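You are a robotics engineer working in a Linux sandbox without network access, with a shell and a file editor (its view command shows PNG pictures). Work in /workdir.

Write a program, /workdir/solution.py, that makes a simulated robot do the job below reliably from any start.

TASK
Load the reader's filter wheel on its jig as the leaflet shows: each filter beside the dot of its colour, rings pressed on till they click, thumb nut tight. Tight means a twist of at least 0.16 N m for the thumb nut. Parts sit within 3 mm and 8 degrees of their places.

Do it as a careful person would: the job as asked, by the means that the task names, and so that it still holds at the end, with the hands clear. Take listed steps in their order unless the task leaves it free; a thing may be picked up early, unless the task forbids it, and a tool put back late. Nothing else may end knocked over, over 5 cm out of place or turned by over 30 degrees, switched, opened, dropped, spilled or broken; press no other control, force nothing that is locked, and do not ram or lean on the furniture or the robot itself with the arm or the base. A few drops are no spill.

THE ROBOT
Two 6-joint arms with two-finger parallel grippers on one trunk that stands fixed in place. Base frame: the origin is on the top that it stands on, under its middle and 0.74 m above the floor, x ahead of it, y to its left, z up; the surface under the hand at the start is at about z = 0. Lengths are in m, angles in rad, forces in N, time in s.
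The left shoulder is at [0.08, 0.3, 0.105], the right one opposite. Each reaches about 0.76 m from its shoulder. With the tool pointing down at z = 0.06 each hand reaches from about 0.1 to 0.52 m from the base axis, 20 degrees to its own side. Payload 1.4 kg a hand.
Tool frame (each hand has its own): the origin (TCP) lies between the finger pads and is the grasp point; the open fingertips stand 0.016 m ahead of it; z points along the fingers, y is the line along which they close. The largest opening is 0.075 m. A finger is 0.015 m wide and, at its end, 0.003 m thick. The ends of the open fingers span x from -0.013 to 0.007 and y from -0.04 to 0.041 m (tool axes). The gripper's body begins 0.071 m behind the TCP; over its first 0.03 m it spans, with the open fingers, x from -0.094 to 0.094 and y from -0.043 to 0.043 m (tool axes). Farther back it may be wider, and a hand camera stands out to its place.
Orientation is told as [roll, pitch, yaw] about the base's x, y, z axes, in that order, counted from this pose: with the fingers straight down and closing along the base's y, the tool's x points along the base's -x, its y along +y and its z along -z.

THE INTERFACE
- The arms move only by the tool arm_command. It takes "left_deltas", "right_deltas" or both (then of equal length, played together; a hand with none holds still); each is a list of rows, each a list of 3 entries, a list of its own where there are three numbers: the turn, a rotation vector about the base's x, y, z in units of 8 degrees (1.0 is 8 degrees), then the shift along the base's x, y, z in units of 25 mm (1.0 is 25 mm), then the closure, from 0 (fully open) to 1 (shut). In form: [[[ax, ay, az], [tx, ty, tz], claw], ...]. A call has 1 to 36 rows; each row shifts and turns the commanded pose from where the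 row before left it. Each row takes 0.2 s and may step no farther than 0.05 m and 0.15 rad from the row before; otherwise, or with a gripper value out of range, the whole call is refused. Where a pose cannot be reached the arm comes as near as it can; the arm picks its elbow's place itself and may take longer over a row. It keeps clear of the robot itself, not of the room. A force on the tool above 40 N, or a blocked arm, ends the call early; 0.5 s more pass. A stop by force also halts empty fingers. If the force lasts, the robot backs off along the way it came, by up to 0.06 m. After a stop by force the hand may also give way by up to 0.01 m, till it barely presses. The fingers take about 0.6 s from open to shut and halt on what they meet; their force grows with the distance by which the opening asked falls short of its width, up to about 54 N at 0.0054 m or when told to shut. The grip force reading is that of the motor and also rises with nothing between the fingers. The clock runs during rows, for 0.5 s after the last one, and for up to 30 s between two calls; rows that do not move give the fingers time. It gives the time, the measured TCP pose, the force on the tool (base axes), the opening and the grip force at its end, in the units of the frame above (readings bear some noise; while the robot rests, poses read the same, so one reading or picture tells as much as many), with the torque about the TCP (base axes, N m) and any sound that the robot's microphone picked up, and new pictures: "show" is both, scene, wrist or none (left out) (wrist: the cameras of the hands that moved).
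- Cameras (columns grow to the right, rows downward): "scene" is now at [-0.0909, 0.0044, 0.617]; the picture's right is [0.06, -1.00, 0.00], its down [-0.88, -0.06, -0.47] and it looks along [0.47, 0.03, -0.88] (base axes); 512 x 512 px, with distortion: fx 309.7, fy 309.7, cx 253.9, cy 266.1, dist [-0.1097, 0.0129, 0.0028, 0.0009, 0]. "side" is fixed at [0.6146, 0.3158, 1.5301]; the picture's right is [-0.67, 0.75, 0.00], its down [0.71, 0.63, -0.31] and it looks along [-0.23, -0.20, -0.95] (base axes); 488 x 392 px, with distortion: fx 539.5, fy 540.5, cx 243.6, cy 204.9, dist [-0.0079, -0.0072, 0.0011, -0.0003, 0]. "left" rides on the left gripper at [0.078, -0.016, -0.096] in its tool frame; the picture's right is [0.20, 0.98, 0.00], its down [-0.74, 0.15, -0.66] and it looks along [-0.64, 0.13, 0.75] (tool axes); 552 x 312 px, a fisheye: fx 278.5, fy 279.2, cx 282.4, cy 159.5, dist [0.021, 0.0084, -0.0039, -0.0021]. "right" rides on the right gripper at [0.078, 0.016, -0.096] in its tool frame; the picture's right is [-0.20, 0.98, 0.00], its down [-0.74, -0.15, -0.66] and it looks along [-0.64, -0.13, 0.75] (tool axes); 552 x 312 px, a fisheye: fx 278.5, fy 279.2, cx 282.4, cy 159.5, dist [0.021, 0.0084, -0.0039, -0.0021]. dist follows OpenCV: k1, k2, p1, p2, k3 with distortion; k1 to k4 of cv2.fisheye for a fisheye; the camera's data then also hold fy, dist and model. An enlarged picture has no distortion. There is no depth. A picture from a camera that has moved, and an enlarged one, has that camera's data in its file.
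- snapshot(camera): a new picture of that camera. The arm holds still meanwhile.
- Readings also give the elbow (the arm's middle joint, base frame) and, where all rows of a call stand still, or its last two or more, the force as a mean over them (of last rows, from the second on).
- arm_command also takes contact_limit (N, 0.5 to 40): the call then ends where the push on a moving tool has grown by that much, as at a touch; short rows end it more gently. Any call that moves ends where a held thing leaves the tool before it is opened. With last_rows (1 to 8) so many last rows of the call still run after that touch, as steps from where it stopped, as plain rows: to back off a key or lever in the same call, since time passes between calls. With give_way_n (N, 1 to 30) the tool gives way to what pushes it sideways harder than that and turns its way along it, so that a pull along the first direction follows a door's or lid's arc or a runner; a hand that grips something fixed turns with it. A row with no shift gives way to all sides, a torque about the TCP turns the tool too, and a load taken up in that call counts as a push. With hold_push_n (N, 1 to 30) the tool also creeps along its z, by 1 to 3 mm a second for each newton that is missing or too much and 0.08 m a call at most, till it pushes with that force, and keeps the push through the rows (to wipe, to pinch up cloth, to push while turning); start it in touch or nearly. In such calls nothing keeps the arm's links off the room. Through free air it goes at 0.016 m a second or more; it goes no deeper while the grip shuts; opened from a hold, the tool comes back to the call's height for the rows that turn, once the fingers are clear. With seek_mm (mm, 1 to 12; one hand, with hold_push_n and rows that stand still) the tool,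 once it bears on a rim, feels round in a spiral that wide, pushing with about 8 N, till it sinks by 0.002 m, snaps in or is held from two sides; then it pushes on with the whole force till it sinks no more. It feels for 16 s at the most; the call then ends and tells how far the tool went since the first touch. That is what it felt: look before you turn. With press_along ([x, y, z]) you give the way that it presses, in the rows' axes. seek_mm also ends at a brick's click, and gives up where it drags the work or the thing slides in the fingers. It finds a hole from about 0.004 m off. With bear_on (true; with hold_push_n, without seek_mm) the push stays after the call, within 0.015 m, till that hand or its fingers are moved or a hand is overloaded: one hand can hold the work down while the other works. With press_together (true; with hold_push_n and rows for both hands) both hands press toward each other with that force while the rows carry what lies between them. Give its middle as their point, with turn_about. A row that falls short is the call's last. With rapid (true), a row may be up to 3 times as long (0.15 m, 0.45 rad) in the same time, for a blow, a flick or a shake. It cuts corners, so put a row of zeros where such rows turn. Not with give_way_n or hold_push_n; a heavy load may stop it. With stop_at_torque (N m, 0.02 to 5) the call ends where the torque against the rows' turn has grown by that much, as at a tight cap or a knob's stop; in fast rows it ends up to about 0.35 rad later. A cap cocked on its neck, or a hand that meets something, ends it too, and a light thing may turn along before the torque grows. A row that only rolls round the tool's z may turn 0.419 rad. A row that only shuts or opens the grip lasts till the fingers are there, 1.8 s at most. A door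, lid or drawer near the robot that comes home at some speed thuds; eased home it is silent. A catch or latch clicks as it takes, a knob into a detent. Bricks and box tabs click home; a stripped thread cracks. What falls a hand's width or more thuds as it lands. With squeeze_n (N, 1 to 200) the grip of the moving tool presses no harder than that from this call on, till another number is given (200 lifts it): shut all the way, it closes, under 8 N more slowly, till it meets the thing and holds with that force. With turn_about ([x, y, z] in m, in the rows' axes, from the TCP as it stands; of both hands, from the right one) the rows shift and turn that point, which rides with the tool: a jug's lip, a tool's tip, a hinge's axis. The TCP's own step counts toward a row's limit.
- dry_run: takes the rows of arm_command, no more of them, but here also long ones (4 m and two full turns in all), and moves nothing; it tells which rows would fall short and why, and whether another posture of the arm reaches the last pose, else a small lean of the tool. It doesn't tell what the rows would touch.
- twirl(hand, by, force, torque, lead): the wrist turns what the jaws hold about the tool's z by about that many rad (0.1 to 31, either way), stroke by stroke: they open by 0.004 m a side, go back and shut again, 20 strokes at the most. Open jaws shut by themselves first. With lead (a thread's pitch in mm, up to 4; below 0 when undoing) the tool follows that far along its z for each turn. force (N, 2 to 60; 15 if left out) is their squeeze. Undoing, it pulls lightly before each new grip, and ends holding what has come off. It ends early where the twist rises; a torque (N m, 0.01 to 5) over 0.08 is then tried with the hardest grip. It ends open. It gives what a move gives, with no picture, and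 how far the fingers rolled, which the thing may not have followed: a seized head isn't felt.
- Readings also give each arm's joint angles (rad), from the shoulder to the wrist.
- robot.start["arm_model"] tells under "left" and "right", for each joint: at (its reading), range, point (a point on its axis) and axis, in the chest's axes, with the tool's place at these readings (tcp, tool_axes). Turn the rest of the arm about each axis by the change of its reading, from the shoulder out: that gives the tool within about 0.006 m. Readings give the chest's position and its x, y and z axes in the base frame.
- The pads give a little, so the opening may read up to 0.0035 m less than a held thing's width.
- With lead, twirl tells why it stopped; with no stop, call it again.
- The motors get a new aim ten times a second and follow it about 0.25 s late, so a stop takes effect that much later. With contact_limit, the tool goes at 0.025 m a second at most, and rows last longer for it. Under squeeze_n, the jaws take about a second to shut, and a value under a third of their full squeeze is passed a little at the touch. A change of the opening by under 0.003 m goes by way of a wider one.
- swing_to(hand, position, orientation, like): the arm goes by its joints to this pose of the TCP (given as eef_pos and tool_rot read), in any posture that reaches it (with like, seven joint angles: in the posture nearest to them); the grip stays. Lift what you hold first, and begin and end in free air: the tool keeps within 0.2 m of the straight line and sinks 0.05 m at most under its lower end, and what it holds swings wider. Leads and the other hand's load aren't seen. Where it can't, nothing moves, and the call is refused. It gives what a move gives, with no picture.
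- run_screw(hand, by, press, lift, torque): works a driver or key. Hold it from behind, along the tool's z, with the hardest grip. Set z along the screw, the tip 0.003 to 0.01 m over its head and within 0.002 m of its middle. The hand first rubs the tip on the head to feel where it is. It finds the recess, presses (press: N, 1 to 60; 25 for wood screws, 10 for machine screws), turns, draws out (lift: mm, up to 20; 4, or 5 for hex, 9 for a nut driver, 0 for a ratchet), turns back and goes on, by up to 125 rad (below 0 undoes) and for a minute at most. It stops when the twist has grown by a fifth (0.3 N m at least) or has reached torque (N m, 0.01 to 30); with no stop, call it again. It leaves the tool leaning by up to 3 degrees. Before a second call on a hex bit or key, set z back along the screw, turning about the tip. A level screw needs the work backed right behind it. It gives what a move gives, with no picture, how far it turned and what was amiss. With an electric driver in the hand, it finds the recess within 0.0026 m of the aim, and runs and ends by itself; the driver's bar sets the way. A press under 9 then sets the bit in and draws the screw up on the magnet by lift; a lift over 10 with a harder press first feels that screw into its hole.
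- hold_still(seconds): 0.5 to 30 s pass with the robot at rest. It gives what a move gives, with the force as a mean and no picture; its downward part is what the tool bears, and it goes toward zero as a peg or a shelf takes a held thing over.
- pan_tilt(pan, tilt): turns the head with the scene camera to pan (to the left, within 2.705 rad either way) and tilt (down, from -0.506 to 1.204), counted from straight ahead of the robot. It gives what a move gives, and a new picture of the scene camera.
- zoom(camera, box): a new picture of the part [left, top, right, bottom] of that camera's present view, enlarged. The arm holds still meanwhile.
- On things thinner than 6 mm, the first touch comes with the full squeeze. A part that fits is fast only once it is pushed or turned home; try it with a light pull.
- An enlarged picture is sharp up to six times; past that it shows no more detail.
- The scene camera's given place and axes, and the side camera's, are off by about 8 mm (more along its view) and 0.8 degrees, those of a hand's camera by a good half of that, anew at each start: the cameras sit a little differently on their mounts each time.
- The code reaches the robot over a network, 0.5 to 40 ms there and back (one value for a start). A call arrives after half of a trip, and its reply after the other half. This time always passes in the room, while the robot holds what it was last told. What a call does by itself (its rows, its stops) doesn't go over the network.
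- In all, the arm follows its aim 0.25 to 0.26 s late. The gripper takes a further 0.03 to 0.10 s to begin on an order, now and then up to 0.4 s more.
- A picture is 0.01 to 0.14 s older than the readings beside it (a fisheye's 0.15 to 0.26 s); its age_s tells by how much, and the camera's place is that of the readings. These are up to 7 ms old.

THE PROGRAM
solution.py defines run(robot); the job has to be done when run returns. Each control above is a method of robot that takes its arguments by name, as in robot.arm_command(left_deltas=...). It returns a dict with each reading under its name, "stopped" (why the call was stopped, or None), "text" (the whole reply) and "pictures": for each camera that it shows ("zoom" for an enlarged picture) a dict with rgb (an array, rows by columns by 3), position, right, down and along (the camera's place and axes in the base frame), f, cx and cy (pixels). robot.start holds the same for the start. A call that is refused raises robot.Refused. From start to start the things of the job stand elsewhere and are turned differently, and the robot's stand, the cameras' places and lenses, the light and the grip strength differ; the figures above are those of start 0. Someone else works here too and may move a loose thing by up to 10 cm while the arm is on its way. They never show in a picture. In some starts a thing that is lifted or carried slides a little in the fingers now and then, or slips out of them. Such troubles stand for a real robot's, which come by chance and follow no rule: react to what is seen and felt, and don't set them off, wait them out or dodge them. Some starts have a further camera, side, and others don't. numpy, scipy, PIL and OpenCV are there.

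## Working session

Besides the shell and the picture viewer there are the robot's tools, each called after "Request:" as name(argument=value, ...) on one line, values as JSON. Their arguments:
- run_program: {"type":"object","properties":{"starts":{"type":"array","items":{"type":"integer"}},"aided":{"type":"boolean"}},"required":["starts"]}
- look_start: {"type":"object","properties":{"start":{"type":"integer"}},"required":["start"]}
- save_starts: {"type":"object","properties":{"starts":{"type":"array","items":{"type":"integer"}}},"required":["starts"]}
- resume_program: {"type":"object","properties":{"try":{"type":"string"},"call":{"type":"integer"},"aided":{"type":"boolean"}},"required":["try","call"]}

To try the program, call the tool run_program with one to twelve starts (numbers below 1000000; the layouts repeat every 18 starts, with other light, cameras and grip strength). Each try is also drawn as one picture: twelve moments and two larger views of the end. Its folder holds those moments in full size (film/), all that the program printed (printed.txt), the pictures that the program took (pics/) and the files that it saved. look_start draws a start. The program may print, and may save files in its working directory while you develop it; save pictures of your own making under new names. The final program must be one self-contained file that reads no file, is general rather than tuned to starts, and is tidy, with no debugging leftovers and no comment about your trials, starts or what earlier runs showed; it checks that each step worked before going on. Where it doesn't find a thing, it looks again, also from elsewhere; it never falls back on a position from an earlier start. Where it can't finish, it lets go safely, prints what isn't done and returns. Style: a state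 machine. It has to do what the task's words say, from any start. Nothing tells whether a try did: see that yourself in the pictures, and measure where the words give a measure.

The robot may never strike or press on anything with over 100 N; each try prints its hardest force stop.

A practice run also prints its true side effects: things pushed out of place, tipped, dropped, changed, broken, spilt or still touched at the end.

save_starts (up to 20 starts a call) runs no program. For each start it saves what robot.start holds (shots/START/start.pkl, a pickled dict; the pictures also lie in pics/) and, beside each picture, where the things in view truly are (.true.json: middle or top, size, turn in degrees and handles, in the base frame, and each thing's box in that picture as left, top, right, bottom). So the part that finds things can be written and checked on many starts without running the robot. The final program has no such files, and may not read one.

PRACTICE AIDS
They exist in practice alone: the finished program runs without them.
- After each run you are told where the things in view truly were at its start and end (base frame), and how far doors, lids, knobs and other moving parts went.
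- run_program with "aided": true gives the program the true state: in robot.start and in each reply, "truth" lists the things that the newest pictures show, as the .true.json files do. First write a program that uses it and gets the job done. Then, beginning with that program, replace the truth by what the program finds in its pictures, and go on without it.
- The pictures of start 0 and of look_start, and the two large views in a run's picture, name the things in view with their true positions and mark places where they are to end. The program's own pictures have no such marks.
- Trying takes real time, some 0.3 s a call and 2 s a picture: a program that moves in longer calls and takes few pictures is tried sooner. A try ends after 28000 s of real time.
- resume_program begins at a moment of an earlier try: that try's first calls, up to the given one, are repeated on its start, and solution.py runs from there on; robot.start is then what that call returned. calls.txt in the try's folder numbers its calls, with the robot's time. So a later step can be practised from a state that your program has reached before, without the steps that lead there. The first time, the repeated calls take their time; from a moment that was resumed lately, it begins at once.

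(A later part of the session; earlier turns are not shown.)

```bash
cd /workdir && cat src/c_vision.py src/d_belief.py
```

```text
# ---------------------------------------------------------------- finding edges in pictures

class View:
    """An enlarged, distortion-free picture and the camera that took it."""

    def __init__(self, picture, camera):
        self.camera = camera
        self.image = cv2.GaussianBlur(picture["rgb"].astype(np.float32), (0, 0), 0.8)
        self.size = np.array(self.image.shape[1::-1])
        self.f, self.centre = picture["f"], np.array([picture["cx"], picture["cy"]])
        self.covered = np.zeros(self.image.shape[:2], np.uint8)
        self.mount, self.pose = camera.base(), camera.pose()

    def pixels(self, points):
        local = apply(inv(self.pose), points)
        return self.f * local[..., :2] / np.maximum(local[..., 2:], 1e-3) + self.centre

    def scale(self, point):
        """Pixels to the metre at the point."""
        return self.f / norm(self.pose[:3, 3] - point)

    def ray(self, pixel):
        way = self.pose[:3, :3] @ np.r_[(pixel - self.centre) / self.f, 1]
        return way / norm(way)

    def motion(self, points, origin):
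        """How the points' pixels move with a step (turn, shift) about origin: n x 2 x 6."""
        local = apply(inv(self.pose), points)
        depth = local[:, 2, None, None]
        slope = np.concatenate([np.tile(np.eye(2), (len(local), 1, 1)), -local[:, :2, None] / depth], axis=2)
        shift = self.f / depth * slope @ self.pose[:3, :3].T
        return np.concatenate([np.cross((points - origin)[:, None], shift), shift], axis=2)

    def cover(self, corners):
        """Marks the convex body with these corners as standing in the way."""
        hull = cv2.convexHull(np.clip(self.pixels(corners), -9000, 9000).astype(np.int32))
        cv2.fillConvexPoly(self.covered, hull, 1)
        cv2.polylines(self.covered, [hull], True, 1, int(self.f / 70) + 4)

    def frames(self, pixels):
        return ((pixels > 3) & (pixels < self.size - 4)).all(axis=1)

    def shows(self, pixels):
        column, row = np.clip(pixels, 0, self.size - 1).astype(int).T
        return self.frames(pixels) & (self.covered[row, column] == 0)

    def sample(self, pixels):
        pixels = pixels.astype(np.float32)
        return cv2.remap(self.image, pixels[..., 0], pixels[..., 1], cv2.INTER_CUBIC, borderMode=cv2.BORDER_REPLICATE)

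    def colour(self, points):
        """The median colour (red, green, blue) at the points, or None if they don't show."""
        pixels = self.pixels(points)
        pixels = pixels[self.shows(pixels)]
        return np.median(self.sample(pixels[None])[0], axis=0) if len(pixels) else None

    def coarse_edges(self, step):
        """The directions of the edges that aren't covered, in the picture made smaller by step."""
        image, covered = (cv2.resize(layer, None, fx=1 / step, fy=1 / step, interpolation=cv2.INTER_AREA)
                          for layer in (self.image, self.covered))
        return edge_directions(cv2.GaussianBlur(image, (0, 0), 0.7), 50) * (covered == 0)

    def edges_across(self, pixels, normals, reach):
        """The distance along each normal to the likeliest edge within reach, and its contrast."""
        steps = np.arange(-reach - 1, reach + 1.01, 0.5)
        lines = pixels[:, None] + steps[:, None] * normals[:, None]
        along = normals[:, None, ::-1] * (-1.5, 1.5)
        profile = (self.sample(lines - along) + self.sample(lines) + self.sample(lines + along)) / 3
        slope = np.linalg.norm(profile[:, 2:] - profile[:, :-2], axis=2)
        before, middle, after = slope[:, :-2], slope[:, 1:-1], slope[:, 2:]
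        peaks = middle * (middle >= after) * (middle > before) * np.exp(-0.5 * (steps[2:-2] / reach) ** 2)
        best = np.arange(len(pixels)), peaks.argmax(axis=1)
        bend = np.minimum(before[best] - 2 * middle[best] + after[best], -1e-6)
        offset = steps[2:-2][best[1]] + np.clip(0.25 * (before[best] - after[best]) / bend, -0.5, 0.5)
        return offset, middle[best] * (peaks[best] > 0)


def edge_directions(image, faint):
    """Twice the edges' direction as a complex number for each pixel, of length near 1 on a clear edge."""
    across, down = cv2.Sobel(image, -1, 1, 0), cv2.Sobel(image, -1, 0, 1)
    xx, yy, xy = (across * across).sum(2), (down * down).sum(2), (across * down).sum(2)
    return ((xx - yy + 2j * xy) / (xx + yy + faint ** 2)).astype(np.complex64)


def spacing(pixels, span):
    """A weight for each point of an outline: 1 where it stands alone, less where others lie within span."""
    return 1 / np.maximum(1 - np.linalg.norm(pixels - pixels[:, None], axis=-1) / span, 0).sum(axis=1)


def agreement(field, kernel):
    """For each pixel, how well the edge directions round it agree with those of the kernel."""
    return sum(cv2.filter2D(part(field).copy(), -1, part(kernel).copy(), borderType=cv2.BORDER_CONSTANT)
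               for part in (np.real, np.imag))


def hue_and_saturation(colour):
    hue, saturation, _ = cv2.cvtColor(np.float32([[colour]]) / 255, cv2.COLOR_RGB2HSV)[0, 0]
    return hue, saturation


def hue_gap(one, two):
    return abs((one - two + 180) % 360 - 180)


@dataclass
class Match:
    pose: np.ndarray            # the best pose by the picture and the guess
    rest: np.ndarray            # the further step to the best pose by the picture alone
    noise: np.ndarray           # the covariance of the latter
    share: float                # how much of the outline in view lies on an edge
    count: float                # how many points those are; points that crowd together in the picture count as one


class Matcher:
    """Fits a shape's edges to a view, starting from a guessed pose and the guess's covariance."""

    COARSE = 4

    def __init__(self, view, shape, guess, doubt, hidden=None):
        self.view, self.shape, self.guess, self.doubt, self.hidden = view, shape, guess, doubt, hidden

    def outline(self, frame, clipped=True):
        """Pixels, normals and pixel motion of the edge points that should show."""
        view = self.view
        points, tangents = self.shape.outline(apply(inv(frame), view.pose[:3, 3]))
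        points, tangents = apply(frame, points), tangents @ frame[:3, :3].T
        keep = view.shows(view.pixels(points)) if clipped else np.ones(len(points), bool)
        if self.hidden is not None:
            keep &= ~self.hidden(points)
        points, tangents = points[keep], tangents[keep]
        motion = view.motion(points, frame[:3, 3])
        along = np.einsum("nij,nj->ni", motion[:, :, 3:], tangents)
        normals = along[:, ::-1] * (-1, 1) / np.linalg.norm(along, axis=1, keepdims=True)
        return view.pixels(points), normals, motion

    def variants(self):
        """The guess, bent in the two ways that its doubt changes the outline most, shifts aside."""
        _, normals, motion = self.outline(self.guess)
        if len(normals) < 12:
            return []
        root = np.linalg.cholesky(self.doubt)
        effect = np.einsum("ni,nij->nj", normals, motion) @ root
        effect -= normals @ np.linalg.lstsq(normals, effect, rcond=None)[0]
        _, sizes, ways = np.linalg.svd(effect / np.sqrt(len(normals)), full_matrices=False)
        counts = np.minimum((2.5 * sizes[:2] / 5 + 0.4).astype(int), (4, 2))
        amounts = [np.linspace(-2.5, 2.5, 2 * count + 3)[1:-1] for count in counts]
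        return [nudged(self.guess, root @ (a * ways[0] + b * ways[1])) for a in amounts[0] for b in amounts[1]]

    def candidates(self):
        """Poses near the guess whose outline lies best on the picture's edges, the best first."""
        field, step, found = self.view.coarse_edges(self.COARSE), self.COARSE, []
        for frame in self.variants():
            pixels, normals, motion = self.outline(frame)
            if len(pixels) < 12:
                continue
            middle = motion.mean(axis=0)
            scatter = middle @ self.doubt @ middle.T + np.eye(2)
            reach = int(min(3.5 * np.sqrt(scatter.diagonal().max()), 220) / step) + 1
            padded = np.pad(field, reach)
            score = np.zeros((2 * reach + 1,) * 2, np.float32)
            for (column, row), turn in zip((pixels // step).astype(int), (normals @ (1, -1j)) ** 2):
                score += (padded[row:row + len(score), column:column + len(score)] * np.complex64(turn)).real
            shifts = np.stack(np.meshgrid(*[np.arange(-reach, reach + 1) * step] * 2), axis=-1)
            score = score / len(pixels) - 0.006 * (shifts @ np.linalg.inv(scatter) * shifts).sum(-1)
            best = np.unravel_index(score.argmax(), score.shape)
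            found.append((score[best], nudged(frame, self.doubt @ middle.T @ np.linalg.solve(scatter, shifts[best]))))
        return [frame for _, frame in sorted(found, key=lambda entry: -entry[0])[:3]] + [self.guess]

    def refine(self, frame):
        stiffness = np.linalg.inv(self.doubt)
        for reach in (9, 6, 4, 3, 2, 2):
            pixels, normals, motion = self.outline(frame)
            if len(pixels) < 12:
                return None
            offset, contrast = self.view.edges_across(pixels, normals, reach)
            effect = np.einsum("ni,nij->nj", normals, motion)
            trust = np.clip((contrast - 1) / 8, 0, 1) * min(1, 60 / len(pixels))
            away, step = difference(frame, self.guess), np.zeros(6)
            for scale in np.array([0.6, 0.35, 0.25, 0.25]) * reach:
                weight = trust / (1 + ((offset - effect @ step) / scale) ** 2) ** 2 / max(0.4, scale / 2) ** 2
                information, pull = effect.T @ (effect * weight[:, None]), effect.T @ (weight * offset)
                step = np.linalg.solve(information + stiffness, pull - stiffness @ away)
            frame = nudged(frame, step)
        noise = np.linalg.inv(information + np.diag(spread(30, 200) ** -2.0))
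        weight = spacing(pixels, MM * self.view.scale(frame[:3, 3]))
        count = weight @ ((np.abs(offset - effect @ step) < 1) & (contrast > 2.5))
        return Match(frame, noise @ (pull - information @ step), noise, count / weight.sum(), count)

    def best(self):
        return max(filter(None, map(self.refine, self.candidates())), key=lambda match: match.share, default=None)


# ---------------------------------------------------------------- spotting things on the table

def spots(view, kind, middle, reach):
    """The places within reach of middle where the kind's circles show, the clearest first."""
    cell = 2 * MM if kind.radius > 0.05 else MM
    ticks = np.arange(-reach, reach, cell)
    grid = np.stack(np.meshgrid(middle[0] + ticks, middle[1] + ticks), axis=-1)
    blur = 0.4 * cell * view.scale(middle)
    image = cv2.GaussianBlur(view.image, (0, 0), blur)
    score = 0
    for height, radius in kind.face:
        pixels = view.pixels(np.dstack([grid, np.full(grid.shape[:2], height)])).astype(np.float32)
        from_above = cv2.remap(image, pixels[..., 0], pixels[..., 1], cv2.INTER_LINEAR, borderMode=cv2.BORDER_REPLICATE)
        field = edge_directions(from_above, 35) * view.shows(pixels.reshape(-1, 2)).reshape(grid.shape[:2])
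        span = np.arange(-int(radius / cell) - 2, int(radius / cell) + 3)
        place = span + 1j * span[:, None]
        band = np.exp(-0.5 * ((np.abs(place) - radius / cell) / 0.6) ** 2)
        score = score + agreement(field, band / band.sum() * np.exp(2j * np.angle(place))) / len(kind.face)
    peaks = (score == cv2.dilate(score, np.ones((21, 21)))) & (score > 0.3)
    return grid[peaks][np.argsort(-score[peaks])][:16]


def tumbled_spots(view, kind, middle, reach):
    """The places within reach of middle where the kind may lie tipped any way: for each, likely lines of sight and turns."""
    large, scale = kind.radius > 0.05, view.scale(middle)
    step, pace = max(scale * (2.5 if large else 1.2) * MM, 1), (9 if large else 22.5) * DEG
    rotations = [rot(lean * heading(angle)) for lean in np.arange(0, kind.most_lean + pace / 2, pace)
                 for angle in np.linspace(0, 2 * np.pi, max(round(2 * np.pi * np.sin(lean) / pace), 1), endpoint=False)]
    field, matcher, scores = view.coarse_edges(step), Matcher(view, kind.shape.round_part(), None, None), []
    for rotation in rotations:
        pixels, normals, _ = matcher.outline(kind.about(middle, rotation), clipped=False)
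        offsets, weight = np.round((pixels - view.pixels(middle)) / step).astype(int), spacing(pixels, 1.3 * step)
        half = np.abs(offsets).max()
        kernel = np.zeros((2 * half + 1,) * 2, complex)
        np.add.at(kernel, tuple(offsets.T[::-1] + half), (normals @ (1, 1j)) ** 2 * weight / np.sqrt(weight.sum()))
        scores.append(agreement(field, kernel))
    scores, span = np.array(scores), int(kind.radius * scale / step / 2)
    best, grid = scores.max(axis=0), (np.stack(np.indices(field.shape)[::-1], axis=-1) + 0.5) * step - 0.5
    peaks = (best == cv2.dilate(best, np.ones((2 * span + 1,) * 2))) & (best > 2.5)
    peaks &= np.linalg.norm(grid - view.pixels(middle), axis=-1) < reach * scale
    for peak in grid[peaks][np.argsort(-best[peaks])][:16]:
        near = np.linalg.norm(grid - peak, axis=-1) <= span * step
        yield [(view.ray(grid[near][scores[index, near].argmax()]), rotations[index])
               for index in np.argsort(-scores[:, near].max(axis=1))[:8]]


def fit_anew(view, kind, frame, doubt, hidden=None):
    """Fits a kind near frame to the view; a marked one is turned to its mark first. None if that fails."""
    def edginess(turn):
        pixels, normals, _ = Matcher(view, kind.shape, None, None).outline(frame @ upright((0, 0, 0), turn))
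        return np.minimum(view.edges_across(pixels, normals, 2)[1], 10).mean() if len(pixels) else 0

    if not kind.mark:
        return Matcher(view, kind.shape, frame, doubt, hidden).best()
    if doubt[0, 0] > (2 * DEG) ** 2:
        match = Matcher(view, kind.shape.round_part(), frame, doubt, hidden).best()
        frame, doubt = frame if match is None else match.pose, np.diag(spread(2, 3) ** 2)
    frame = frame @ upright((0, 0, 0), max(np.arange(0, 360 / kind.mark[3], 2) * DEG, key=edginess))
    match = Matcher(view, kind.shape, frame, doubt, hidden).best()
    turn = None if match is None else turn_to_mark(view, kind, match.pose)
    return None if turn is None else Matcher(view, kind.shape, frame @ upright((0, 0, 0), turn), doubt, hidden).best()


def turn_to_mark(view, kind, frame):
    """By how much the frame has to turn to point at the thing's triangle; None if no triangle stands out."""
    x, z, sign, symmetry = kind.mark
    turns, contrasts = np.arange(symmetry) * 2 * np.pi / symmetry, np.zeros(symmetry)
    for index, turn in enumerate(turns):
        colours = [view.colour(ring_of_points(frame @ upright((0, 0, 0), turn) @ pose((x, y, 0)), 1.2 * MM, z))
                   for y in (0, -0.012, 0.012)]
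        if all(colour is not None for colour in colours):
            contrasts[index] = min(sign * np.log((colours[0].mean() + 10) / (beside.mean() + 10)) for beside in colours[1:])
    second, best = np.sort(contrasts)[-2:]
    return turns[contrasts.argmax()] if best > 0.2 + 2 * max(second, 0) else None


def hue_name(colour):
    """The name of a filter's or a dot's colour; None for any other."""
    hue, saturation = hue_and_saturation(colour)
    name = min(HUES, key=lambda name: hue_gap(hue, HUES[name]))
    least = 0.28 if name in ("green", "purple") else 0.47
    return name if saturation > least and hue_gap(hue, HUES[name]) < 25 else None


def dot_name(view, frame, angle):
    """The colour of the dot at this angle on a wheel at frame, None if it doesn't show."""
    points = ring_of_points(pose(DOT_RADIUS * heading(angle)), 0.003, 0.0085)
    points = points[~WHEEL.shape.hides(points, apply(inv(frame), view.pose[:3, 3]), 0.4 * MM)]
    colour = view.colour(apply(frame, points)) if len(points) > 6 else None
    return None if colour is None else hue_name(colour)


def colour_name(view, kind, frame):
    """The colour of a filter at frame, "" for another kind that looks right, None for what does not."""
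    radius, height = {FILTER: (0.006, 0.016), RING: (0.015, 0.015), NUT: (0.007, 0.024),
                      COVER: (0.009, 0.017), WHEEL: (0.035, 0.008), JIG: (0.045, 0.0143)}[kind]
    points, flat = ring_of_points(frame, radius, height), lean_of(frame) < UPRIGHT
    if not flat and kind.radius < 0.05:
        points = ring_of_points(frame, kind.radius - 2 * MM, kind.waist)
        points = points[np.argsort(np.linalg.norm(points - view.pose[:3, 3], axis=1))[:10]]
    colour = view.colour(points)
    if colour is None:
        return None
    if kind is FILTER:
        return hue_name(colour)
    hue, saturation = hue_and_saturation(colour)
    around = view.colour(ring_of_points(pose(frame[:3, 3]), kind.radius + 0.012, 0))
    lightness = colour.mean() / (around.mean() if around is not None else 110)
    right = {RING: saturation < 0.25 and lightness > (0.95 if flat and frame[2, 3] < 0.005 else 0.4),
             JIG: saturation < 0.25 and lightness > 0.7, WHEEL: lightness < 0.7,
             NUT: saturation > (0.45 if flat else 0.3) and hue_gap(hue, BRASS_HUE) < (14 if flat else 28),
             COVER: saturation > 0.22 and hue_gap(hue, TURQUOISE_HUE) < 16}[kind]
    return "" if right else None
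# ---------------------------------------------------------------- the estimate of where everything is

class Belief:
    """One Gaussian over the errors of the arms, the cameras and the things (a Kalman filter)."""

    def __init__(self):
        self.mean, self.cov = np.zeros(0), np.zeros((0, 0))

    def add(self, sigma):
        block = slice(len(self.mean), len(self.mean) + len(sigma))
        self.mean, self.cov = np.pad(self.mean, (0, len(sigma))), np.pad(self.cov, (0, len(sigma)))
        self.fade(block, 0, sigma)
        return block

    def fade(self, block, kept, sigma):
        """Keeps only the share kept of what is known of the block; the rest is as unsure as sigma."""
        self.mean[block] *= kept
        self.cov[block] *= kept
        self.cov[:, block] *= kept
        self.widen(block, sigma * np.sqrt(1 - kept ** 2))

    def widen(self, block, sigma):
        self.cov[block, block] += np.diag(sigma ** 2)

    def surprise(self, effect, miss, noise):
        return miss @ np.linalg.solve(effect @ self.cov @ effect.T + noise, miss)

    def update(self, effect, miss, noise):
        shared = effect @ self.cov
        gain = np.linalg.solve(shared @ effect.T + noise, shared).T
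        self.mean += gain @ miss
        self.cov -= gain @ shared
        self.cov = (self.cov + self.cov.T) / 2


class Body:
    """Something with an uncertain pose on its parent: a camera, a part, the jig."""

    def __init__(self, belief, parent, anchor, sigma):
        self.belief, self.parent, self.anchor = belief, parent, anchor
        self.block = belief.add(sigma)

    def attach(self, parent, anchor, sigma):
        self.parent, self.anchor = parent, anchor
        self.belief.fade(self.block, 0, sigma)

    def local(self):
        return nudged(self.anchor, self.belief.mean[self.block])

    def base(self):
        return np.eye(4) if self.parent is None else self.parent.pose()

    def pose(self):
        return self.base() @ self.local()

    def place(self):
        return self.pose()[:3, 3]

    def effect(self, point):
        """How the belief's errors move this body, as a step (turn, shift) about point."""
        out = np.zeros((6, len(self.belief.mean))) if self.parent is None else self.parent.effect(point)
        out[:, self.block] = carried(point - self.place()) @ turned(self.base())
        return out


class Thing(Body):
    def __init__(self, belief, kind, colour, anchor, sigma):
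        super().__init__(belief, None, anchor, sigma)
        self.kind, self.colour = kind, colour

    @property
    def name(self):
        return f"{self.colour} {self.kind.name}".strip()

    @property
    def astray(self):
        """Whether it is anything but flat on the table."""
        return lean_of(self.pose()) > 2 * DEG or self.place()[2] > 2 * MM

    def waist(self):
        return apply(self.pose(), UP * self.kind.waist)
```

```bash
cd /workdir && cat src/e_arm.py
```

```text
# ---------------------------------------------------------------- the arms

class Chain:
    """An arm's kinematics, for many postures at once."""

    # How far the joints keep from their ends. A nearly straight arm doesn't follow well.
    LOW_MARGIN = np.array([3, 3, 24, 3, 3, 3]) * DEG
    HIGH_MARGIN = 3 * DEG
    WRIST, MOST_BEND = 3, 78 * DEG      # the wrist's true angle beyond which the hand meets the forearm

    def __init__(self, model, chest):
        self.used = [index for index, (low, high) in enumerate(model["range"]) if high > low]
        self.rest = np.array(model["at"])[self.used]
        self.low, self.high = np.array(model["range"])[self.used].T
        self.low, self.high = self.low + self.LOW_MARGIN, self.high - self.HIGH_MARGIN
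        self.points = np.array(model["point"])[self.used] + chest
        self.axes = np.array(model["axis"])[self.used]
        self.axes /= np.linalg.norm(self.axes, axis=1, keepdims=True)
        self.tool = pose(np.add(model["tcp"], chest), Rotation.from_matrix(np.transpose(model["tool_axes"])).as_matrix())
        self.foot = self.points[0] * (1, 1, 0)

    def forward(self, joints):
        """Tool poses (n x 4 x 4) and the tool's step (turn, shift) for each joint (n x 6 x 6)."""
        frames, axes, points = np.tile(np.eye(4), (len(joints), 1, 1)), [], []
        for axis, point, angle in zip(self.axes, self.points, (joints - self.rest).T[..., None, None]):
            axes.append(frames[:, :3, :3] @ axis)
            points.append(frames[:, :3, :3] @ point + frames[:, :3, 3])
            link, cross = np.tile(np.eye(4), (len(joints), 1, 1)), skew(axis)
            link[:, :3, :3] += np.sin(angle) * cross + (1 - np.cos(angle)) * (cross @ cross)
            link[:, :3, 3] = point - link[:, :3, :3] @ point
            frames = frames @ link
        frames, axes, points = frames @ self.tool, np.stack(axes, 1), np.stack(points, 1)
        return frames, np.concatenate([axes, np.cross(axes, frames[:, None, :3, 3] - points)], 2).transpose(0, 2, 1)

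    def self_room(self, joints, points):
        """For each posture, how near points on the tool come to the line from the foot by the shoulder to the elbow."""
        swept, swing = spread_over(self.forward(joints)[0], points), joints[:, :1] - self.rest[0]
        turn = Rotation.from_rotvec(swing * self.axes[0])
        upper = Rotation.from_rotvec((joints[:, 1:2] - self.rest[1]) * self.axes[1]).apply(self.points[2] - self.points[1])
        shoulder = self.foot + turn.apply(self.points[1] - self.foot)
        gaps = []
        for way in (self.foot - shoulder, turn.apply(upper)):
            offsets, way = swept - shoulder[:, None], way[:, None]
            share = np.clip((offsets * way).sum(-1) / (way * way).sum(-1), 0, 1)
            gaps.append(np.linalg.norm(offsets - share[..., None] * way, axis=-1).min(axis=1))
        return np.minimum(*gaps)

    def azimuth(self, places):
        way = np.asarray(places) - self.foot
        return np.arctan2(way[..., 1], way[..., 0])

    def inverse(self, goals, turn_weight=0.2, beyond=0.0):
        """The joint angles that come nearest to the goals, and the misses in m; beyond widens their range."""
        joints = np.tile(self.rest, (len(goals), 1))
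        joints[:, 0] = self.azimuth(goals[:, :3, 3]) * self.axes[0, 2]
        joints[:, 5] = wrap(np.arctan2(-goals[:, 0, 1], goals[:, 1, 1]) - self.azimuth(goals[:, :3, 3])) * self.axes[5, 2]
        low, high, weight = self.low - beyond, self.high + beyond, np.r_[[turn_weight] * 3, 1, 1, 1]
        for _ in range(18):
            joints = np.clip(joints, low, high)
            frames, effect = self.forward(joints)
            turn = Rotation.from_matrix(goals[:, :3, :3] @ frames[:, :3, :3].transpose(0, 2, 1)).as_rotvec()
            miss, effect = np.c_[turn, goals[:, :3, 3] - frames[:, :3, 3]] * weight, effect * weight[:, None]
            step = self._descend(effect, miss)
            free = ~((joints <= low) & (step < 0) | (joints >= high) & (step > 0))
            step = self._descend(effect * free[:, None], miss)
            joints = joints + step * np.minimum(1, 0.5 / (np.abs(step).max(1, keepdims=True) + 1e-12))
        return np.clip(joints, low, high), np.linalg.norm(miss, axis=1)

    @staticmethod
    def _descend(effect, miss):
        across = effect.transpose(0, 2, 1)
        return np.linalg.solve(across @ effect + 1e-6 * np.eye(6), across @ miss[..., None])[..., 0]


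class Arm:
    """One arm. Its poses are where the tool is believed to be, which is not where the motors read it."""

    # Joint offsets, the sag of the four joints that bear weight, and the lean and shift of the foot.
    MODEL_GUESS = np.r_[np.r_[np.zeros(6), 0.7, 0.5, 2.1, 3.8, 0, -0.9] * DEG, -2 * MM, 0, 2 * MM]
    MODEL_DOUBT = np.r_[np.r_[0.5, 0.8, 0.7, 3, 2, 2.5, 0.2, 0.25, 0.6, 1.8, 0.15, 0.25] * DEG, [1.2 * MM] * 3]
    LOCAL_DOUBT = spread(0.3, 0.8)
    PLAY = 0.35 * DEG           # about how far the arm can swing on its foot with the motor at rest
    CAMERA_PLACE = np.array([0.078, -0.016, -0.096])

    def __init__(self, robot, side, belief):
        self.robot, self.side, self.belief = robot, side, belief
        self.chain = Chain(robot.start["arm_model"][side], np.array(robot.start["chest position"]))
        self.block, self.local = belief.add(self.MODEL_DOUBT), belief.add(self.LOCAL_DOUBT)
        self.play = belief.add(np.array([self.PLAY / 2]))
        belief.mean[self.block] = self.MODEL_GUESS
        # In the start posture the readings have the tool's place right, though not its axes.
        self.gauge = np.zeros((6, len(self.MODEL_GUESS)))
        self.gauge[3:, :-3] = self._basis(self.chain.rest[None])[0, 3:, :-3]
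        self.reading, self.closure, self.heard, self.has_bearings = None, 0.0, "", False
        self.take(robot.start)
        self.command, self.samples = self.reading, 1
        self.lens = robot.start["pictures"][side]
        mount = pose(self.CAMERA_PLACE * (1, 1 if side == "left" else -1, 1),
                     self.reading[:3, :3].T @ camera_pose(self.lens)[:3, :3])
        self.camera = Body(belief, self, mount, spread(0.5, 4))

    def take(self, reply):
        """Takes over the readings of a reply."""
        reading = pose(reply[f"{self.side}_eef_pos"],
                       Rotation.from_euler("xyz", reply[f"{self.side}_tool_rot"]).as_matrix() @ TOOL_DOWN)
        if self.reading is not None:
            step = difference(reading, self.reading)
            way = norm(step[3:]) + 0.15 * norm(step[:3])
            if way > 0.2 * MM:
                self.belief.fade(self.local, 0.96 * np.exp(-way / 0.25), self.LOCAL_DOUBT)
        self.reading, self.joints = reading, np.array(reply[f"{self.side}_joint angles"])[self.chain.used]
        self.opening, self.force = reply[f"{self.side}_opening"], np.array(reply[f"{self.side}_wrist_force"])
        self.basis = self._basis(self.joints[None])[0]
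        self.swing = self.basis[:, :1] + self.gauge[:, :1]
        self.chain.high[Chain.WRIST] = Chain.MOST_BEND - max(self.belief.mean[self.block][Chain.WRIST], 0)
        self.heard += str(reply.get("heard", ""))
        return reply

    def _basis(self, joints):
        """How the model's errors move the tool in each posture: n x 6 x errors."""
        frames, effect = self.chain.forward(joints)
        lever = frames[:, :3, :3] @ (-0.044, 0, -0.13)
        load = -(effect[:, 5] + effect[:, 0] * lever[:, 1:2] - effect[:, 1] * lever[:, 0:1]) / 0.3
        foot = np.array([carried(frame[:3, 3] - self.chain.foot) for frame in frames])[:, :, [0, 1, 3, 4, 5]]
        return np.concatenate([effect, (effect * load[:, None])[:, :, 1:5], foot], axis=2) - self.gauge

    def pose(self):
        mean = self.belief.mean
        return nudged(self.reading, self.basis @ mean[self.block] + self.swing @ mean[self.play] + mean[self.local])

    def place(self):
        return self.pose()[:3, 3]

    def effect(self, point):
        out, lever = np.zeros((6, len(self.belief.mean))), carried(point - self.place())
        out[:, self.block], out[:, self.play], out[:, self.local] = lever @ self.basis, lever @ self.swing, lever
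        return out

    def errors(self, joints):
        """The steps from what the motors read to where the tool is, in these postures."""
        return self._basis(joints) @ self.belief.mean[self.block] + self.belief.mean[self.local]

    def readings_for(self, goals, rounds=2):
        """What the motors have to read for the tool to be at the goals."""
        goals = readings = np.array(goals)
        for _ in range(rounds):
            error = self.errors(self.chain.inverse(readings, beyond=0.25)[0])
            readings = goals.copy()
            readings[:, :3, :3] = Rotation.from_rotvec(-error[:, :3]).as_matrix() @ goals[:, :3, :3]
            readings[:, :3, 3] -= error[:, 3:]
        return readings

    def rows(self, readings, stride):
        """Rows that lead on from the last command through the readings, stride at most at a time."""
        rows, last = [], self.command
        for reading in readings:
            step = difference(reading, last)
            count = int(max(norm(step[3:]) / stride, norm(step[:3]) / min(0.14, 6 * stride))) + 1
            rows += [self.row(step / count)] * count
            last = reading
        return rows

    def row(self, step=np.zeros(6)):
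        return [(step[:3] / (8 * DEG)).tolist(), (step[3:] / 0.025).tolist(), self.closure]

    def send(self, rows, **options):
        """Plays the rows and keeps track of the commanded pose; returns the last reply."""
        for first in range(0, len(rows), 36):
            batch = rows[first:first + 36]
            reply = self.take(self.robot.arm_command(**{f"{self.side}_deltas": batch}, show="none", **options))
            if reply["stopped"] or fell_short(reply) or "hold_push_n" in options:
                self.lose_track()
                return reply
            for turn, shift, _ in batch:
                self.command = nudged(self.command, np.r_[np.multiply(turn, 8 * DEG), np.multiply(shift, 0.025)])
        return reply

    def lose_track(self):
        """After a move that the robot steered by itself, the reading is the best guess of the command."""
        self.command, self.samples = self.reading, 1
        self.loosen()

    def loosen(self):
        """The foot's joint may now be anywhere within its play."""
        self.belief.fade(self.play, 0, np.array([self.PLAY / 2]))
        self.belief.mean[self.play] = self.PLAY / 3

    def glide(self, readings, stride, snug=False):
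        """Moves through free air. A snug move comes in from one side, then from above, which takes up play and friction."""
        top, swing = raised(readings[-1], 4 * MM), self.joints[0]
        if snug:
            aside = pose(self.chain.foot) @ pose(rotation=rot(-2.2 * self.PLAY * self.chain.axes[0])) @ pose(-self.chain.foot) @ top
            rows = self.rows([*readings[:-1], aside], stride) + [self.row()]
            rows += [self.row(difference(top, aside) / 3)] * 3 + [self.row(difference(readings[-1], top) / 2)] * 2
        else:
            rows = self.rows(readings, stride)
        reply = self.send(rows + [self.row()] * 2)
        lag = difference(self.reading, self.command)
        if reply["stopped"] or fell_short(reply) or norm(lag[3:]) > 0.022 or norm(lag[:3]) > 5 * DEG:
            return False
        self.samples = min(self.samples + 1, 3)
        self.command = nudged(self.command, lag / self.samples)
        if snug:
            self.belief.fade(self.play, 0, np.array([self.PLAY / 10]))
        elif abs(self.joints[0] - swing) > self.PLAY / 2:
            self.loosen()
        return True

    def move(self, goal, stride=0.008, snug=False):
        """Moves the tool to the goal in a straight line through free air."""
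        return self.glide(self.readings_for([goal]), stride, snug)

    def lower(self, depth, stride=0.003):
        """Goes straight down by depth, softly, whether or not something is in the way."""
        return self.send(self.rows([raised(self.command, -depth)], stride) + [self.row()] * 2)

    def ease(self):
        """Takes off the push with which the hand bears on something, so that it doesn't spring aside as it lets go."""
        if norm(self.reading[:3, 3] - self.command[:3, 3]) > 2.5 * MM:
            self.send(self.rows([self.reading], 0.003) + [self.row()] * 2)

    def set_opening(self, opening, **options):
        self.closure, self.heard = float(np.clip(1 - opening / 0.075, 0, 1)), ""
        self.loosen()
        return self.send([self.row()] * 2, **options)


def fell_short(reply):
    return any("out of reach" in key for key in reply)


def camera_pose(picture):
    axes = np.transpose([picture["right"], picture["down"], picture["along"]])
    return pose(picture["position"], Rotation.from_matrix(axes).as_matrix())


def lens_pixel(lens, point):
    """Where a point, given in the camera's frame, shows in its plain picture."""
    flat, depth = point[:2], max(point[2], 1e-3)
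    k = lens.get("dist", np.zeros(5))
    if lens.get("model") == "fisheye":
        angle = np.arctan2(norm(flat), depth)
        flat = flat / (norm(flat) + 1e-9) * angle * np.polyval([*k[::-1], 1], angle ** 2)
    else:
        flat = flat / depth * np.polyval([k[1], k[0], 1], min(norm(flat / depth) ** 2, 2))
    return lens["f"] * flat + (lens["cx"], lens["cy"])
```

```bash
cd /workdir && cat src/f_bench.py
```

```text
# ---------------------------------------------------------------- the bench: looking, and keeping clear

# How unsure a pose is at first, and how far it may change unnoticed, by where the thing is.
ON_TABLE = spread((0.1, 0.1, 20), (30, 30, 0.2))
PUSHED = spread((0.05, 0.05, 4), (6, 6, 0.1))
ROLLED = spread(6, 4)
SEATED = spread((3, 3, 4), 2)
GRIPPED = spread((0.5, 1.0, 0.7), (1.0, 0.4, 0.7))
SLIPPED = spread((1, 4, 2), (2, 0.3, 2))
FIXED = spread(0.01, 0.01)
PICTURE_NOISE = np.diag(spread(0.1, 0.12) ** 2)
EDGE_ERROR = 0.12 * MM


class Head:
    """The head with the scene camera."""

    side = "scene"

    def __init__(self, robot, belief):
        self.robot, self.lens = robot, robot.start["pictures"]["scene"]
        self.camera = Body(belief, self, np.eye(4), spread(0.7, (5, 5, 7)))
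        self.belief = belief

    def pose(self):
        return camera_pose(self.lens)

    def effect(self, point):
        return np.zeros((6, len(self.belief.mean)))

    def face(self, point):
        """Turns to the point and returns the whole view."""
        way = point - self.pose()[:3, 3]
        tilt = np.clip(np.arctan2(-way[2], norm(way[:2])), 0, 1.2)
        lens = self.robot.pan_tilt(pan=float(np.arctan2(way[1], way[0])), tilt=float(tilt))["pictures"]["scene"]
        matrix = np.array([[lens["f"], 0, lens["cx"]], [0, lens["f"], lens["cy"]], [0, 0, 1]])
        self.lens = lens
        return View({**lens, "rgb": cv2.undistort(lens["rgb"], matrix, np.array(lens.get("dist", np.zeros(5))))}, self.camera)

    def sees(self, point):
        middle = np.array(self.lens["rgb"].shape[1::-1]) / 2
        return (np.abs(lens_pixel(self.lens, apply(inv(self.pose()), point)) - middle) < middle / 2).all()


class Clutter:
    """A map, in the jig's frame, of where something that isn't part of the job stands on the table."""

    CELL, REACH, HEIGHT = 4 * MM, 1.0, 0.135

    def __init__(self, jig, views, things, feet):
        ticks = np.arange(-self.REACH, self.REACH, self.CELL)
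        cells = np.stack(np.meshgrid(ticks, ticks, [0.0], indexing="ij"), axis=-1)[:, :, 0]
        places, x, y = apply(jig.pose(), cells), cells[..., 0], cells[..., 1]
        eye = views[0].pose[:3, 3]
        # The jig, its leaflet, the parts and the arms' flat feet are known by name.
        known = (np.abs(x) < 0.1) & (np.abs(y) < 0.11) | (x < -0.11) & (np.abs(y) < 0.24)
        beside = np.zeros(known.shape, bool)
        for foot in feet:
            known |= (np.abs(places - foot) < (0.1, 0.15, 1)).all(axis=-1)
        for thing in things:
            shadow = (thing.place() - eye) * (1, 1, 0) * thing.kind.height / eye[2] / 2
            gap = np.linalg.norm(places - thing.place() - shadow, axis=-1) - thing.kind.radius - norm(shadow)
            known, beside = known | (gap < 4 * MM), beside | (gap < (0.07 if thing is jig else 0.02))
        taken = ~known & ~self.bare(views, places, beside & ~known)
        solid = cv2.morphologyEx(taken.astype(np.uint8), cv2.MORPH_OPEN, np.ones((3, 3), np.uint8))
        outside, inside = (cv2.distanceTransform(mask, cv2.DIST_L2, 5) for mask in (1 - solid, solid))
        self.jig, self.distances = jig, (outside - inside) * self.CELL

    @staticmethod
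    def bare(views, places, sample):
        """The places where some view shows the table, whose tint is the commonest among the sample."""
        shown, light = [], []
        for view in views:
            view.pose = view.mount @ view.camera.local()
            pixels = view.pixels(places)
            shown.append(view.shows(pixels.reshape(-1, 2)).reshape(sample.shape))
            light.append(np.log(np.maximum(view.sample(pixels), 1)))
        shown, light = np.array(shown), np.array(light)
        tints = light[..., ::2] - light[..., 1:2]
        some = tints[shown & sample][::(shown & sample).sum() // 800 + 1]
        commonest = some[(np.linalg.norm(some - some[:, None], axis=-1) < 0.05).sum(axis=0).argmax()]
        alike = shown & (np.linalg.norm(tints - commonest, axis=-1) < 0.09)
        return (alike & (light[..., 1] > np.median(light[alike & sample, 1]) - 0.6)).any(axis=0)

    def gaps(self, points):
        local = apply(inv(self.jig.pose()), points)
        cell = np.clip(np.round((local[..., :2] + self.REACH) / self.CELL).astype(int), 0, len(self.distances) - 1)
        return to_block(self.distances[cell[..., 0], cell[..., 1]], local[..., 2] - self.HEIGHT)


def to_block(sideways, above):
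    """The distance from a block that stands on the table, below zero inside it."""
    return np.where((sideways > 0) & (above > 0), np.hypot(sideways, above), np.maximum(sideways, above))


class Bench:
    """All that is known of the table and what stands on it."""

    def __init__(self, robot):
        self.robot, self.belief = robot, Belief()
        self.head = Head(robot, self.belief)
        self.arms = [Arm(robot, side, self.belief) for side in ("left", "right")]
        self.things, self.jig, self.clutter = [], None, None

    def loose(self, kind=None, colour=""):
        """The parts of that kind and colour, or all parts, that are known to stand about."""
        return [thing for thing in self.things if thing.parent is None
                and (thing.kind in PARTS if kind is None else thing.kind is kind and thing.colour == colour)]

    def forget(self, thing):
        thing.attach(None, thing.pose(), ON_TABLE)
        self.things = [other for other in self.things if other is not thing]

    def view(self, owner, point, radius):
        """An enlarged picture of what lies within radius of point, by the head's or a hand's camera."""
        lens, local = owner.lens, apply(inv(owner.camera.pose()), point)
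        size = np.array(lens["rgb"].shape[1::-1])
        half = np.clip(lens["f"] * np.arctan(radius / norm(local)), size[0] / 12, size[0] / 2.5)
        keep = np.minimum(half, size / 2)
        middle = np.clip(lens_pixel(lens, local), keep, size - keep)
        box = np.r_[np.maximum(middle - half, 0), np.minimum(middle + half, size)].astype(int)
        return View(self.robot.zoom(camera=owner.side, box=box.tolist())["pictures"]["zoom"], owner.camera)

    def gaze(self, point, radius):
        """A view by the head's camera."""
        if not self.head.sees(point):
            self.head.face(point)
        return self.view(self.head, point, radius)

    def look(self, arm, point, radius):
        """A view by the arm's camera, with the arm's fingers marked in it."""
        view = self.view(arm, point, radius)
        for corners in finger_pieces(arm.opening):
            view.cover(apply(arm.pose(), corners))
        return view

    def match(self, body, shape, view, slack):
        """Looks for a body's shape in a view; slack is how far it may have moved."""
        view.pose, guess, axes = view.camera.pose(), body.pose(), turned(body.base())
        effect = body.effect(guess[:3, 3]) - view.camera.effect(guess[:3, 3])
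        doubt = effect @ self.belief.cov @ effect.T + axes @ np.diag(slack ** 2) @ axes.T + PICTURE_NOISE
        hidden = self.screen(view, guess[:3, 3], body)
        first = Matcher(view, shape, guess, doubt, hidden).best()
        if first is None or first.share > 0.65:
            return first
        second = Matcher(view, shape, guess, doubt + np.diag(spread(0.6, 2) ** 2), hidden).best()
        return second if second is not None and second.share > first.share + 0.12 else first

    def screen(self, view, place, body=None):
        """A test for which points near place the things other than body hide from the view."""
        eye = view.pose[:3, 3]
        others = [(thing.kind.shape, inv(thing.pose())) for thing in self.things
                  if thing is not body and norm(thing.place() - place) < 0.22]

        def hidden(points):
            out = np.zeros(len(points), bool)
            for shape, frame in others:
                out |= shape.hides(apply(frame, points), apply(frame, eye), 0.6 * MM)
            return out
        return hidden

    def learn(self, body, view, match, slack, only_news=False):
        """Takes a match into the belief. One that surprises is put down to the body's having moved."""
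        origin = body.place()
        effect = body.effect(origin) - view.camera.effect(origin)
        miss, noise = difference(match.pose, body.pose()) + match.rest, match.noise + PICTURE_NOISE
        if isinstance(body, Thing):
            blur, ray = EDGE_ERROR / body.kind.radius, origin - view.pose[:3, 3]
            noise[:3, :3] += np.eye(3) * (2 * blur) ** 2
            noise[3:, 3:] += np.outer(ray, ray) * (blur / 2) ** 2
        if self.belief.surprise(effect, miss, noise) > 20:
            self.belief.widen(body.block, slack)
        elif only_news:
            return
        if self.belief.surprise(effect, miss, noise) > 20 and isinstance(view.camera.parent, Arm):
            self.belief.widen(view.camera.parent.local, 1.5 * Arm.LOCAL_DOUBT)
        self.belief.update(effect, miss, noise)

    def sight(self, thing, view, slack, only_news=False, strict=False):
        """Finds a known thing in a view and learns from it; tells whether it is there."""
        match = self.match(thing, thing.kind.shape, view, slack)
        if match is None or match.share < (thing.kind.sure_share if strict else thing.kind.least_share) or match.count < 30:
            return False
        if thing.parent is None and thing.kind is not JIG and colour_name(view, thing.kind, match.pose) != thing.colour:
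            return False
        if thing.kind.mark and slack is not FIXED and turn_to_mark(view, thing.kind, match.pose):
            return False
        self.learn(thing, view, match, slack, only_news)
        return True

    def take_bearings(self, landmark, view):
        """Sights a fixed thing in a hand's view. If it isn't where it should be, that is put down to the arm."""
        arm, before = view.camera.parent, self.belief.cov.copy()
        if arm is self.head:
            return self.sight(landmark, view, FIXED)
        arm.has_bearings = self.sight(landmark, view, FIXED)
        if not arm.has_bearings:
            self.belief.widen(arm.block, Arm.MODEL_DOUBT)
            self.belief.widen(arm.local, 8 * Arm.LOCAL_DOUBT)
            arm.has_bearings = self.sight(landmark, view, FIXED)
        if not arm.has_bearings:
            self.belief.cov = before
        return arm.has_bearings

    def calibrate(self, arm):
        """Finds how the arm's camera sits by where it shows the fingers."""
        fingers = Body(self.belief, arm, np.eye(4), FIXED)
        view = self.view(arm, apply(arm.pose(), (0, 0, 0.004)), 0.058)
        match = self.match(fingers, fingers_shape(arm.opening), view, FIXED)
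        if match is None or match.share < 0.6:
            return False
        self.learn(fingers, view, match, FIXED)
        return True

    def vacant(self, place, radius):
        """Whether something of that radius could stand at place, going by what is known."""
        if self.jig is not None:
            x, y, _ = apply(inv(self.jig.pose()), place)
            if (abs(x) < 0.075 + radius / 2 and abs(y) < 0.085 + radius / 2) or (x < -0.15 and abs(y) < 0.24):
                return False
        return all(norm((thing.place() - place)[:2]) > thing.kind.radius + radius - 0.006
                   for thing in self.things if thing.parent is None and thing is not self.jig)

    def add(self, kind, colour, view, match, on_table):
        frame = upright(match.pose[:3, 3] * (1, 1, 0), yaw_of(match.pose)) if on_table else match.pose
        self.things.append(Thing(self.belief, kind, colour, frame, ON_TABLE if on_table else 1.5 * ROLLED))
        self.learn(self.things[-1], view, match, FIXED)

    def scan(self, view, middle, reach, kinds):
        """Adds the things of these kinds that a view shows upright on the table within reach of middle."""
        found, doubt = [], np.diag(spread((0.5, 0.5, 2), (3, 3, 2)) ** 2)
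        for kind in kinds:
            for spot in spots(view, kind, middle, reach):
                frame = upright([*spot, 0])
                if not self.vacant(frame[:3, 3], kind.radius) or colour_name(view, kind, frame) is None:
                    continue
                match = fit_anew(view, kind, frame, doubt)
                if match is None or match.share < 0.62 or match.count < 30:
                    continue
                # Upside down, a ring has much the same outline.
                other = kind is RING and fit_anew(view, kind, kind.resting(frame[:3, 3], rot((np.pi, 0, 0))), doubt)
                if not other or other.share < match.share:
                    found.append((match, kind, colour_name(view, kind, match.pose)))
        for match, kind, colour in sorted(found, key=lambda entry: -entry[0].share):
            if colour is not None and self.vacant(match.pose[:3, 3], kind.radius):
                self.add(kind, colour, view, match, True)

    def comb(self, view, middle, reach, kind, colours):
        """Adds the part of this kind and one of these colours that a view shows best, however and on whatever it lies."""
        eye, found = view.pose[:3, 3], []
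        for guesses in tumbled_spots(view, kind, middle, reach):
            for rank, (ray, rotation) in enumerate(guesses):
                frame = self.settle(kind, rotation, eye, ray)
                if frame is None or colour_name(view, kind, frame) not in colours or self.taken(kind, frame, eye):
                    continue
                doubt = np.diag(spread(7, 2) ** 2)
                doubt[3:, 3:] += np.outer(ray, ray) * (kind.radius / 4) ** 2
                match = fit_anew(view, kind, frame, doubt, self.screen(view, frame[:3, 3]))
                if match is not None and match.share > kind.sure_share and match.count > 60:
                    found.append(match)
                elif rank > 1 and (match is None or match.share < kind.least_share - 0.05):
                    break
        for match in sorted(found, key=lambda match: -match.count * (1 - 0.35 / match.share)):
            colour = colour_name(view, kind, match.pose)
            if colour in colours and not self.taken(kind, match.pose, eye) and view.frames(view.pixels(kind.rims(match.pose))).all():
                if kind is FILTER and lean_of(match.pose) > kind.most_lean:
                    turn = match.pose @ pose(rotation=rot((np.pi, 0, 0)))
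                    match.pose = kind.about(apply(match.pose, UP * kind.waist), turn)
                self.add(kind, colour, view, match, lean_of(match.pose) < UPRIGHT and match.pose[2, 3] < 4 * MM)
                return

    def settle(self, kind, rotation, eye, ray):
        """The pose in which a part, turned so and with its waist on the line of sight, rests on what is known."""
        if ray[2] > -0.2:
            return None
        places = eye + np.outer((np.arange(0, 0.08, MM) - eye[2]) / ray[2], ray)
        free = self.clearance(places[:, None] + kind.rims(kind.about(np.zeros(3), rotation))) > -MM
        return kind.about(places[free.argmax()], rotation) if free.any() else None

    def taken(self, kind, frame, eye):
        """Whether what shows at frame is the leaflet, the clutter or a part that is known already."""
        waist = apply(frame, UP * kind.waist)
        ray = (waist - eye) / norm(waist - eye)
        x, y, _ = apply(inv(self.jig.pose()), waist)
        return ((x < -0.15 and abs(y) < 0.24) or self.elbow_room(waist[None]) < 0
                or any(norm(np.cross(thing.waist() - eye, ray)) < 6 * MM for thing in self.things if thing.kind is kind))

    def find_again(self, thing, view):
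        """Sights a loose part. If it isn't there it is forgotten, but one that may have rolled is looked for nearby."""
        astray, waist = thing.astray, thing.waist()
        if not self.sight(thing, view, ROLLED if astray else PUSHED, strict=astray):
            self.forget(thing)
            if astray:
                self.comb(view, waist, 0.06, thing.kind, [thing.colour])

    def refresh(self, view, middle, reach):
        """Brings what is known of the loose parts within reach of middle up to date."""
        for thing in self.loose():
            if norm((thing.place() - middle)[:2]) < reach + thing.kind.radius and self.in_plain_sight(thing, view):
                self.find_again(thing, view)
        self.scan(view, middle, reach + 0.03, PARTS)

    def in_plain_sight(self, thing, view):
        points = ring_of_points(thing.pose(), thing.kind.radius, thing.kind.bulk[0][1])
        return (view.shows(view.pixels(points)) & ~self.screen(view, thing.place(), thing)(points)).mean() > 0.85

    def clearance(self, points, ignored=(), table=True):
        """The least distance to the table and the known things on it for each set of points (sets x points x 3)."""
        def to_cylinder(local, radius, height):
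            return to_block(np.hypot(local[..., 0], local[..., 1]) - radius, np.abs(local[..., 2] - height / 2) - height / 2)

        gaps = [to_cylinder(points, 0.06, 0.7), points[..., 2] + (0 if table else 1)]
        for arm in self.arms:
            local = points - arm.chain.foot
            gaps.append(to_block((np.abs(local[..., :2]) - (0.035, 0.1)).max(axis=-1), local[..., 2] - 0.005))
            if arm not in ignored:
                gaps.append(to_cylinder(local, 0.07, 0.3))
        if self.jig is not None:
            x, y, z = np.moveaxis(apply(inv(self.jig.pose()), points), -1, 0)
            plate = to_block(np.maximum(np.abs(x) - 0.08, np.abs(y) - 0.09), z - 0.008)
            leaflet = np.maximum.reduce([0.87 * (x + 0.135 + 0.55 * z), np.abs(y) - 0.22, z - 0.27])
            gaps += [plate, leaflet]
        low, high = points.min(axis=(0, 1)) - 0.1, points.max(axis=(0, 1)) + 0.1
        for thing in self.things:
            if thing not in ignored and (low < thing.place()).all() and (thing.place() < high).all():
                local = apply(inv(thing.pose()), points)
                gaps += [to_cylinder(local, *cylinder) for cylinder in thing.kind.bulk]
        return np.min([gap.min(axis=-1) for gap in gaps], axis=0)

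    def elbow_room(self, points):
        """The same for all that isn't known by name; till that is mapped, it may be anywhere."""
        gaps = points[..., 2] - Clutter.HEIGHT if self.clutter is None else self.clutter.gaps(points)
        return gaps.min(axis=-1)
```

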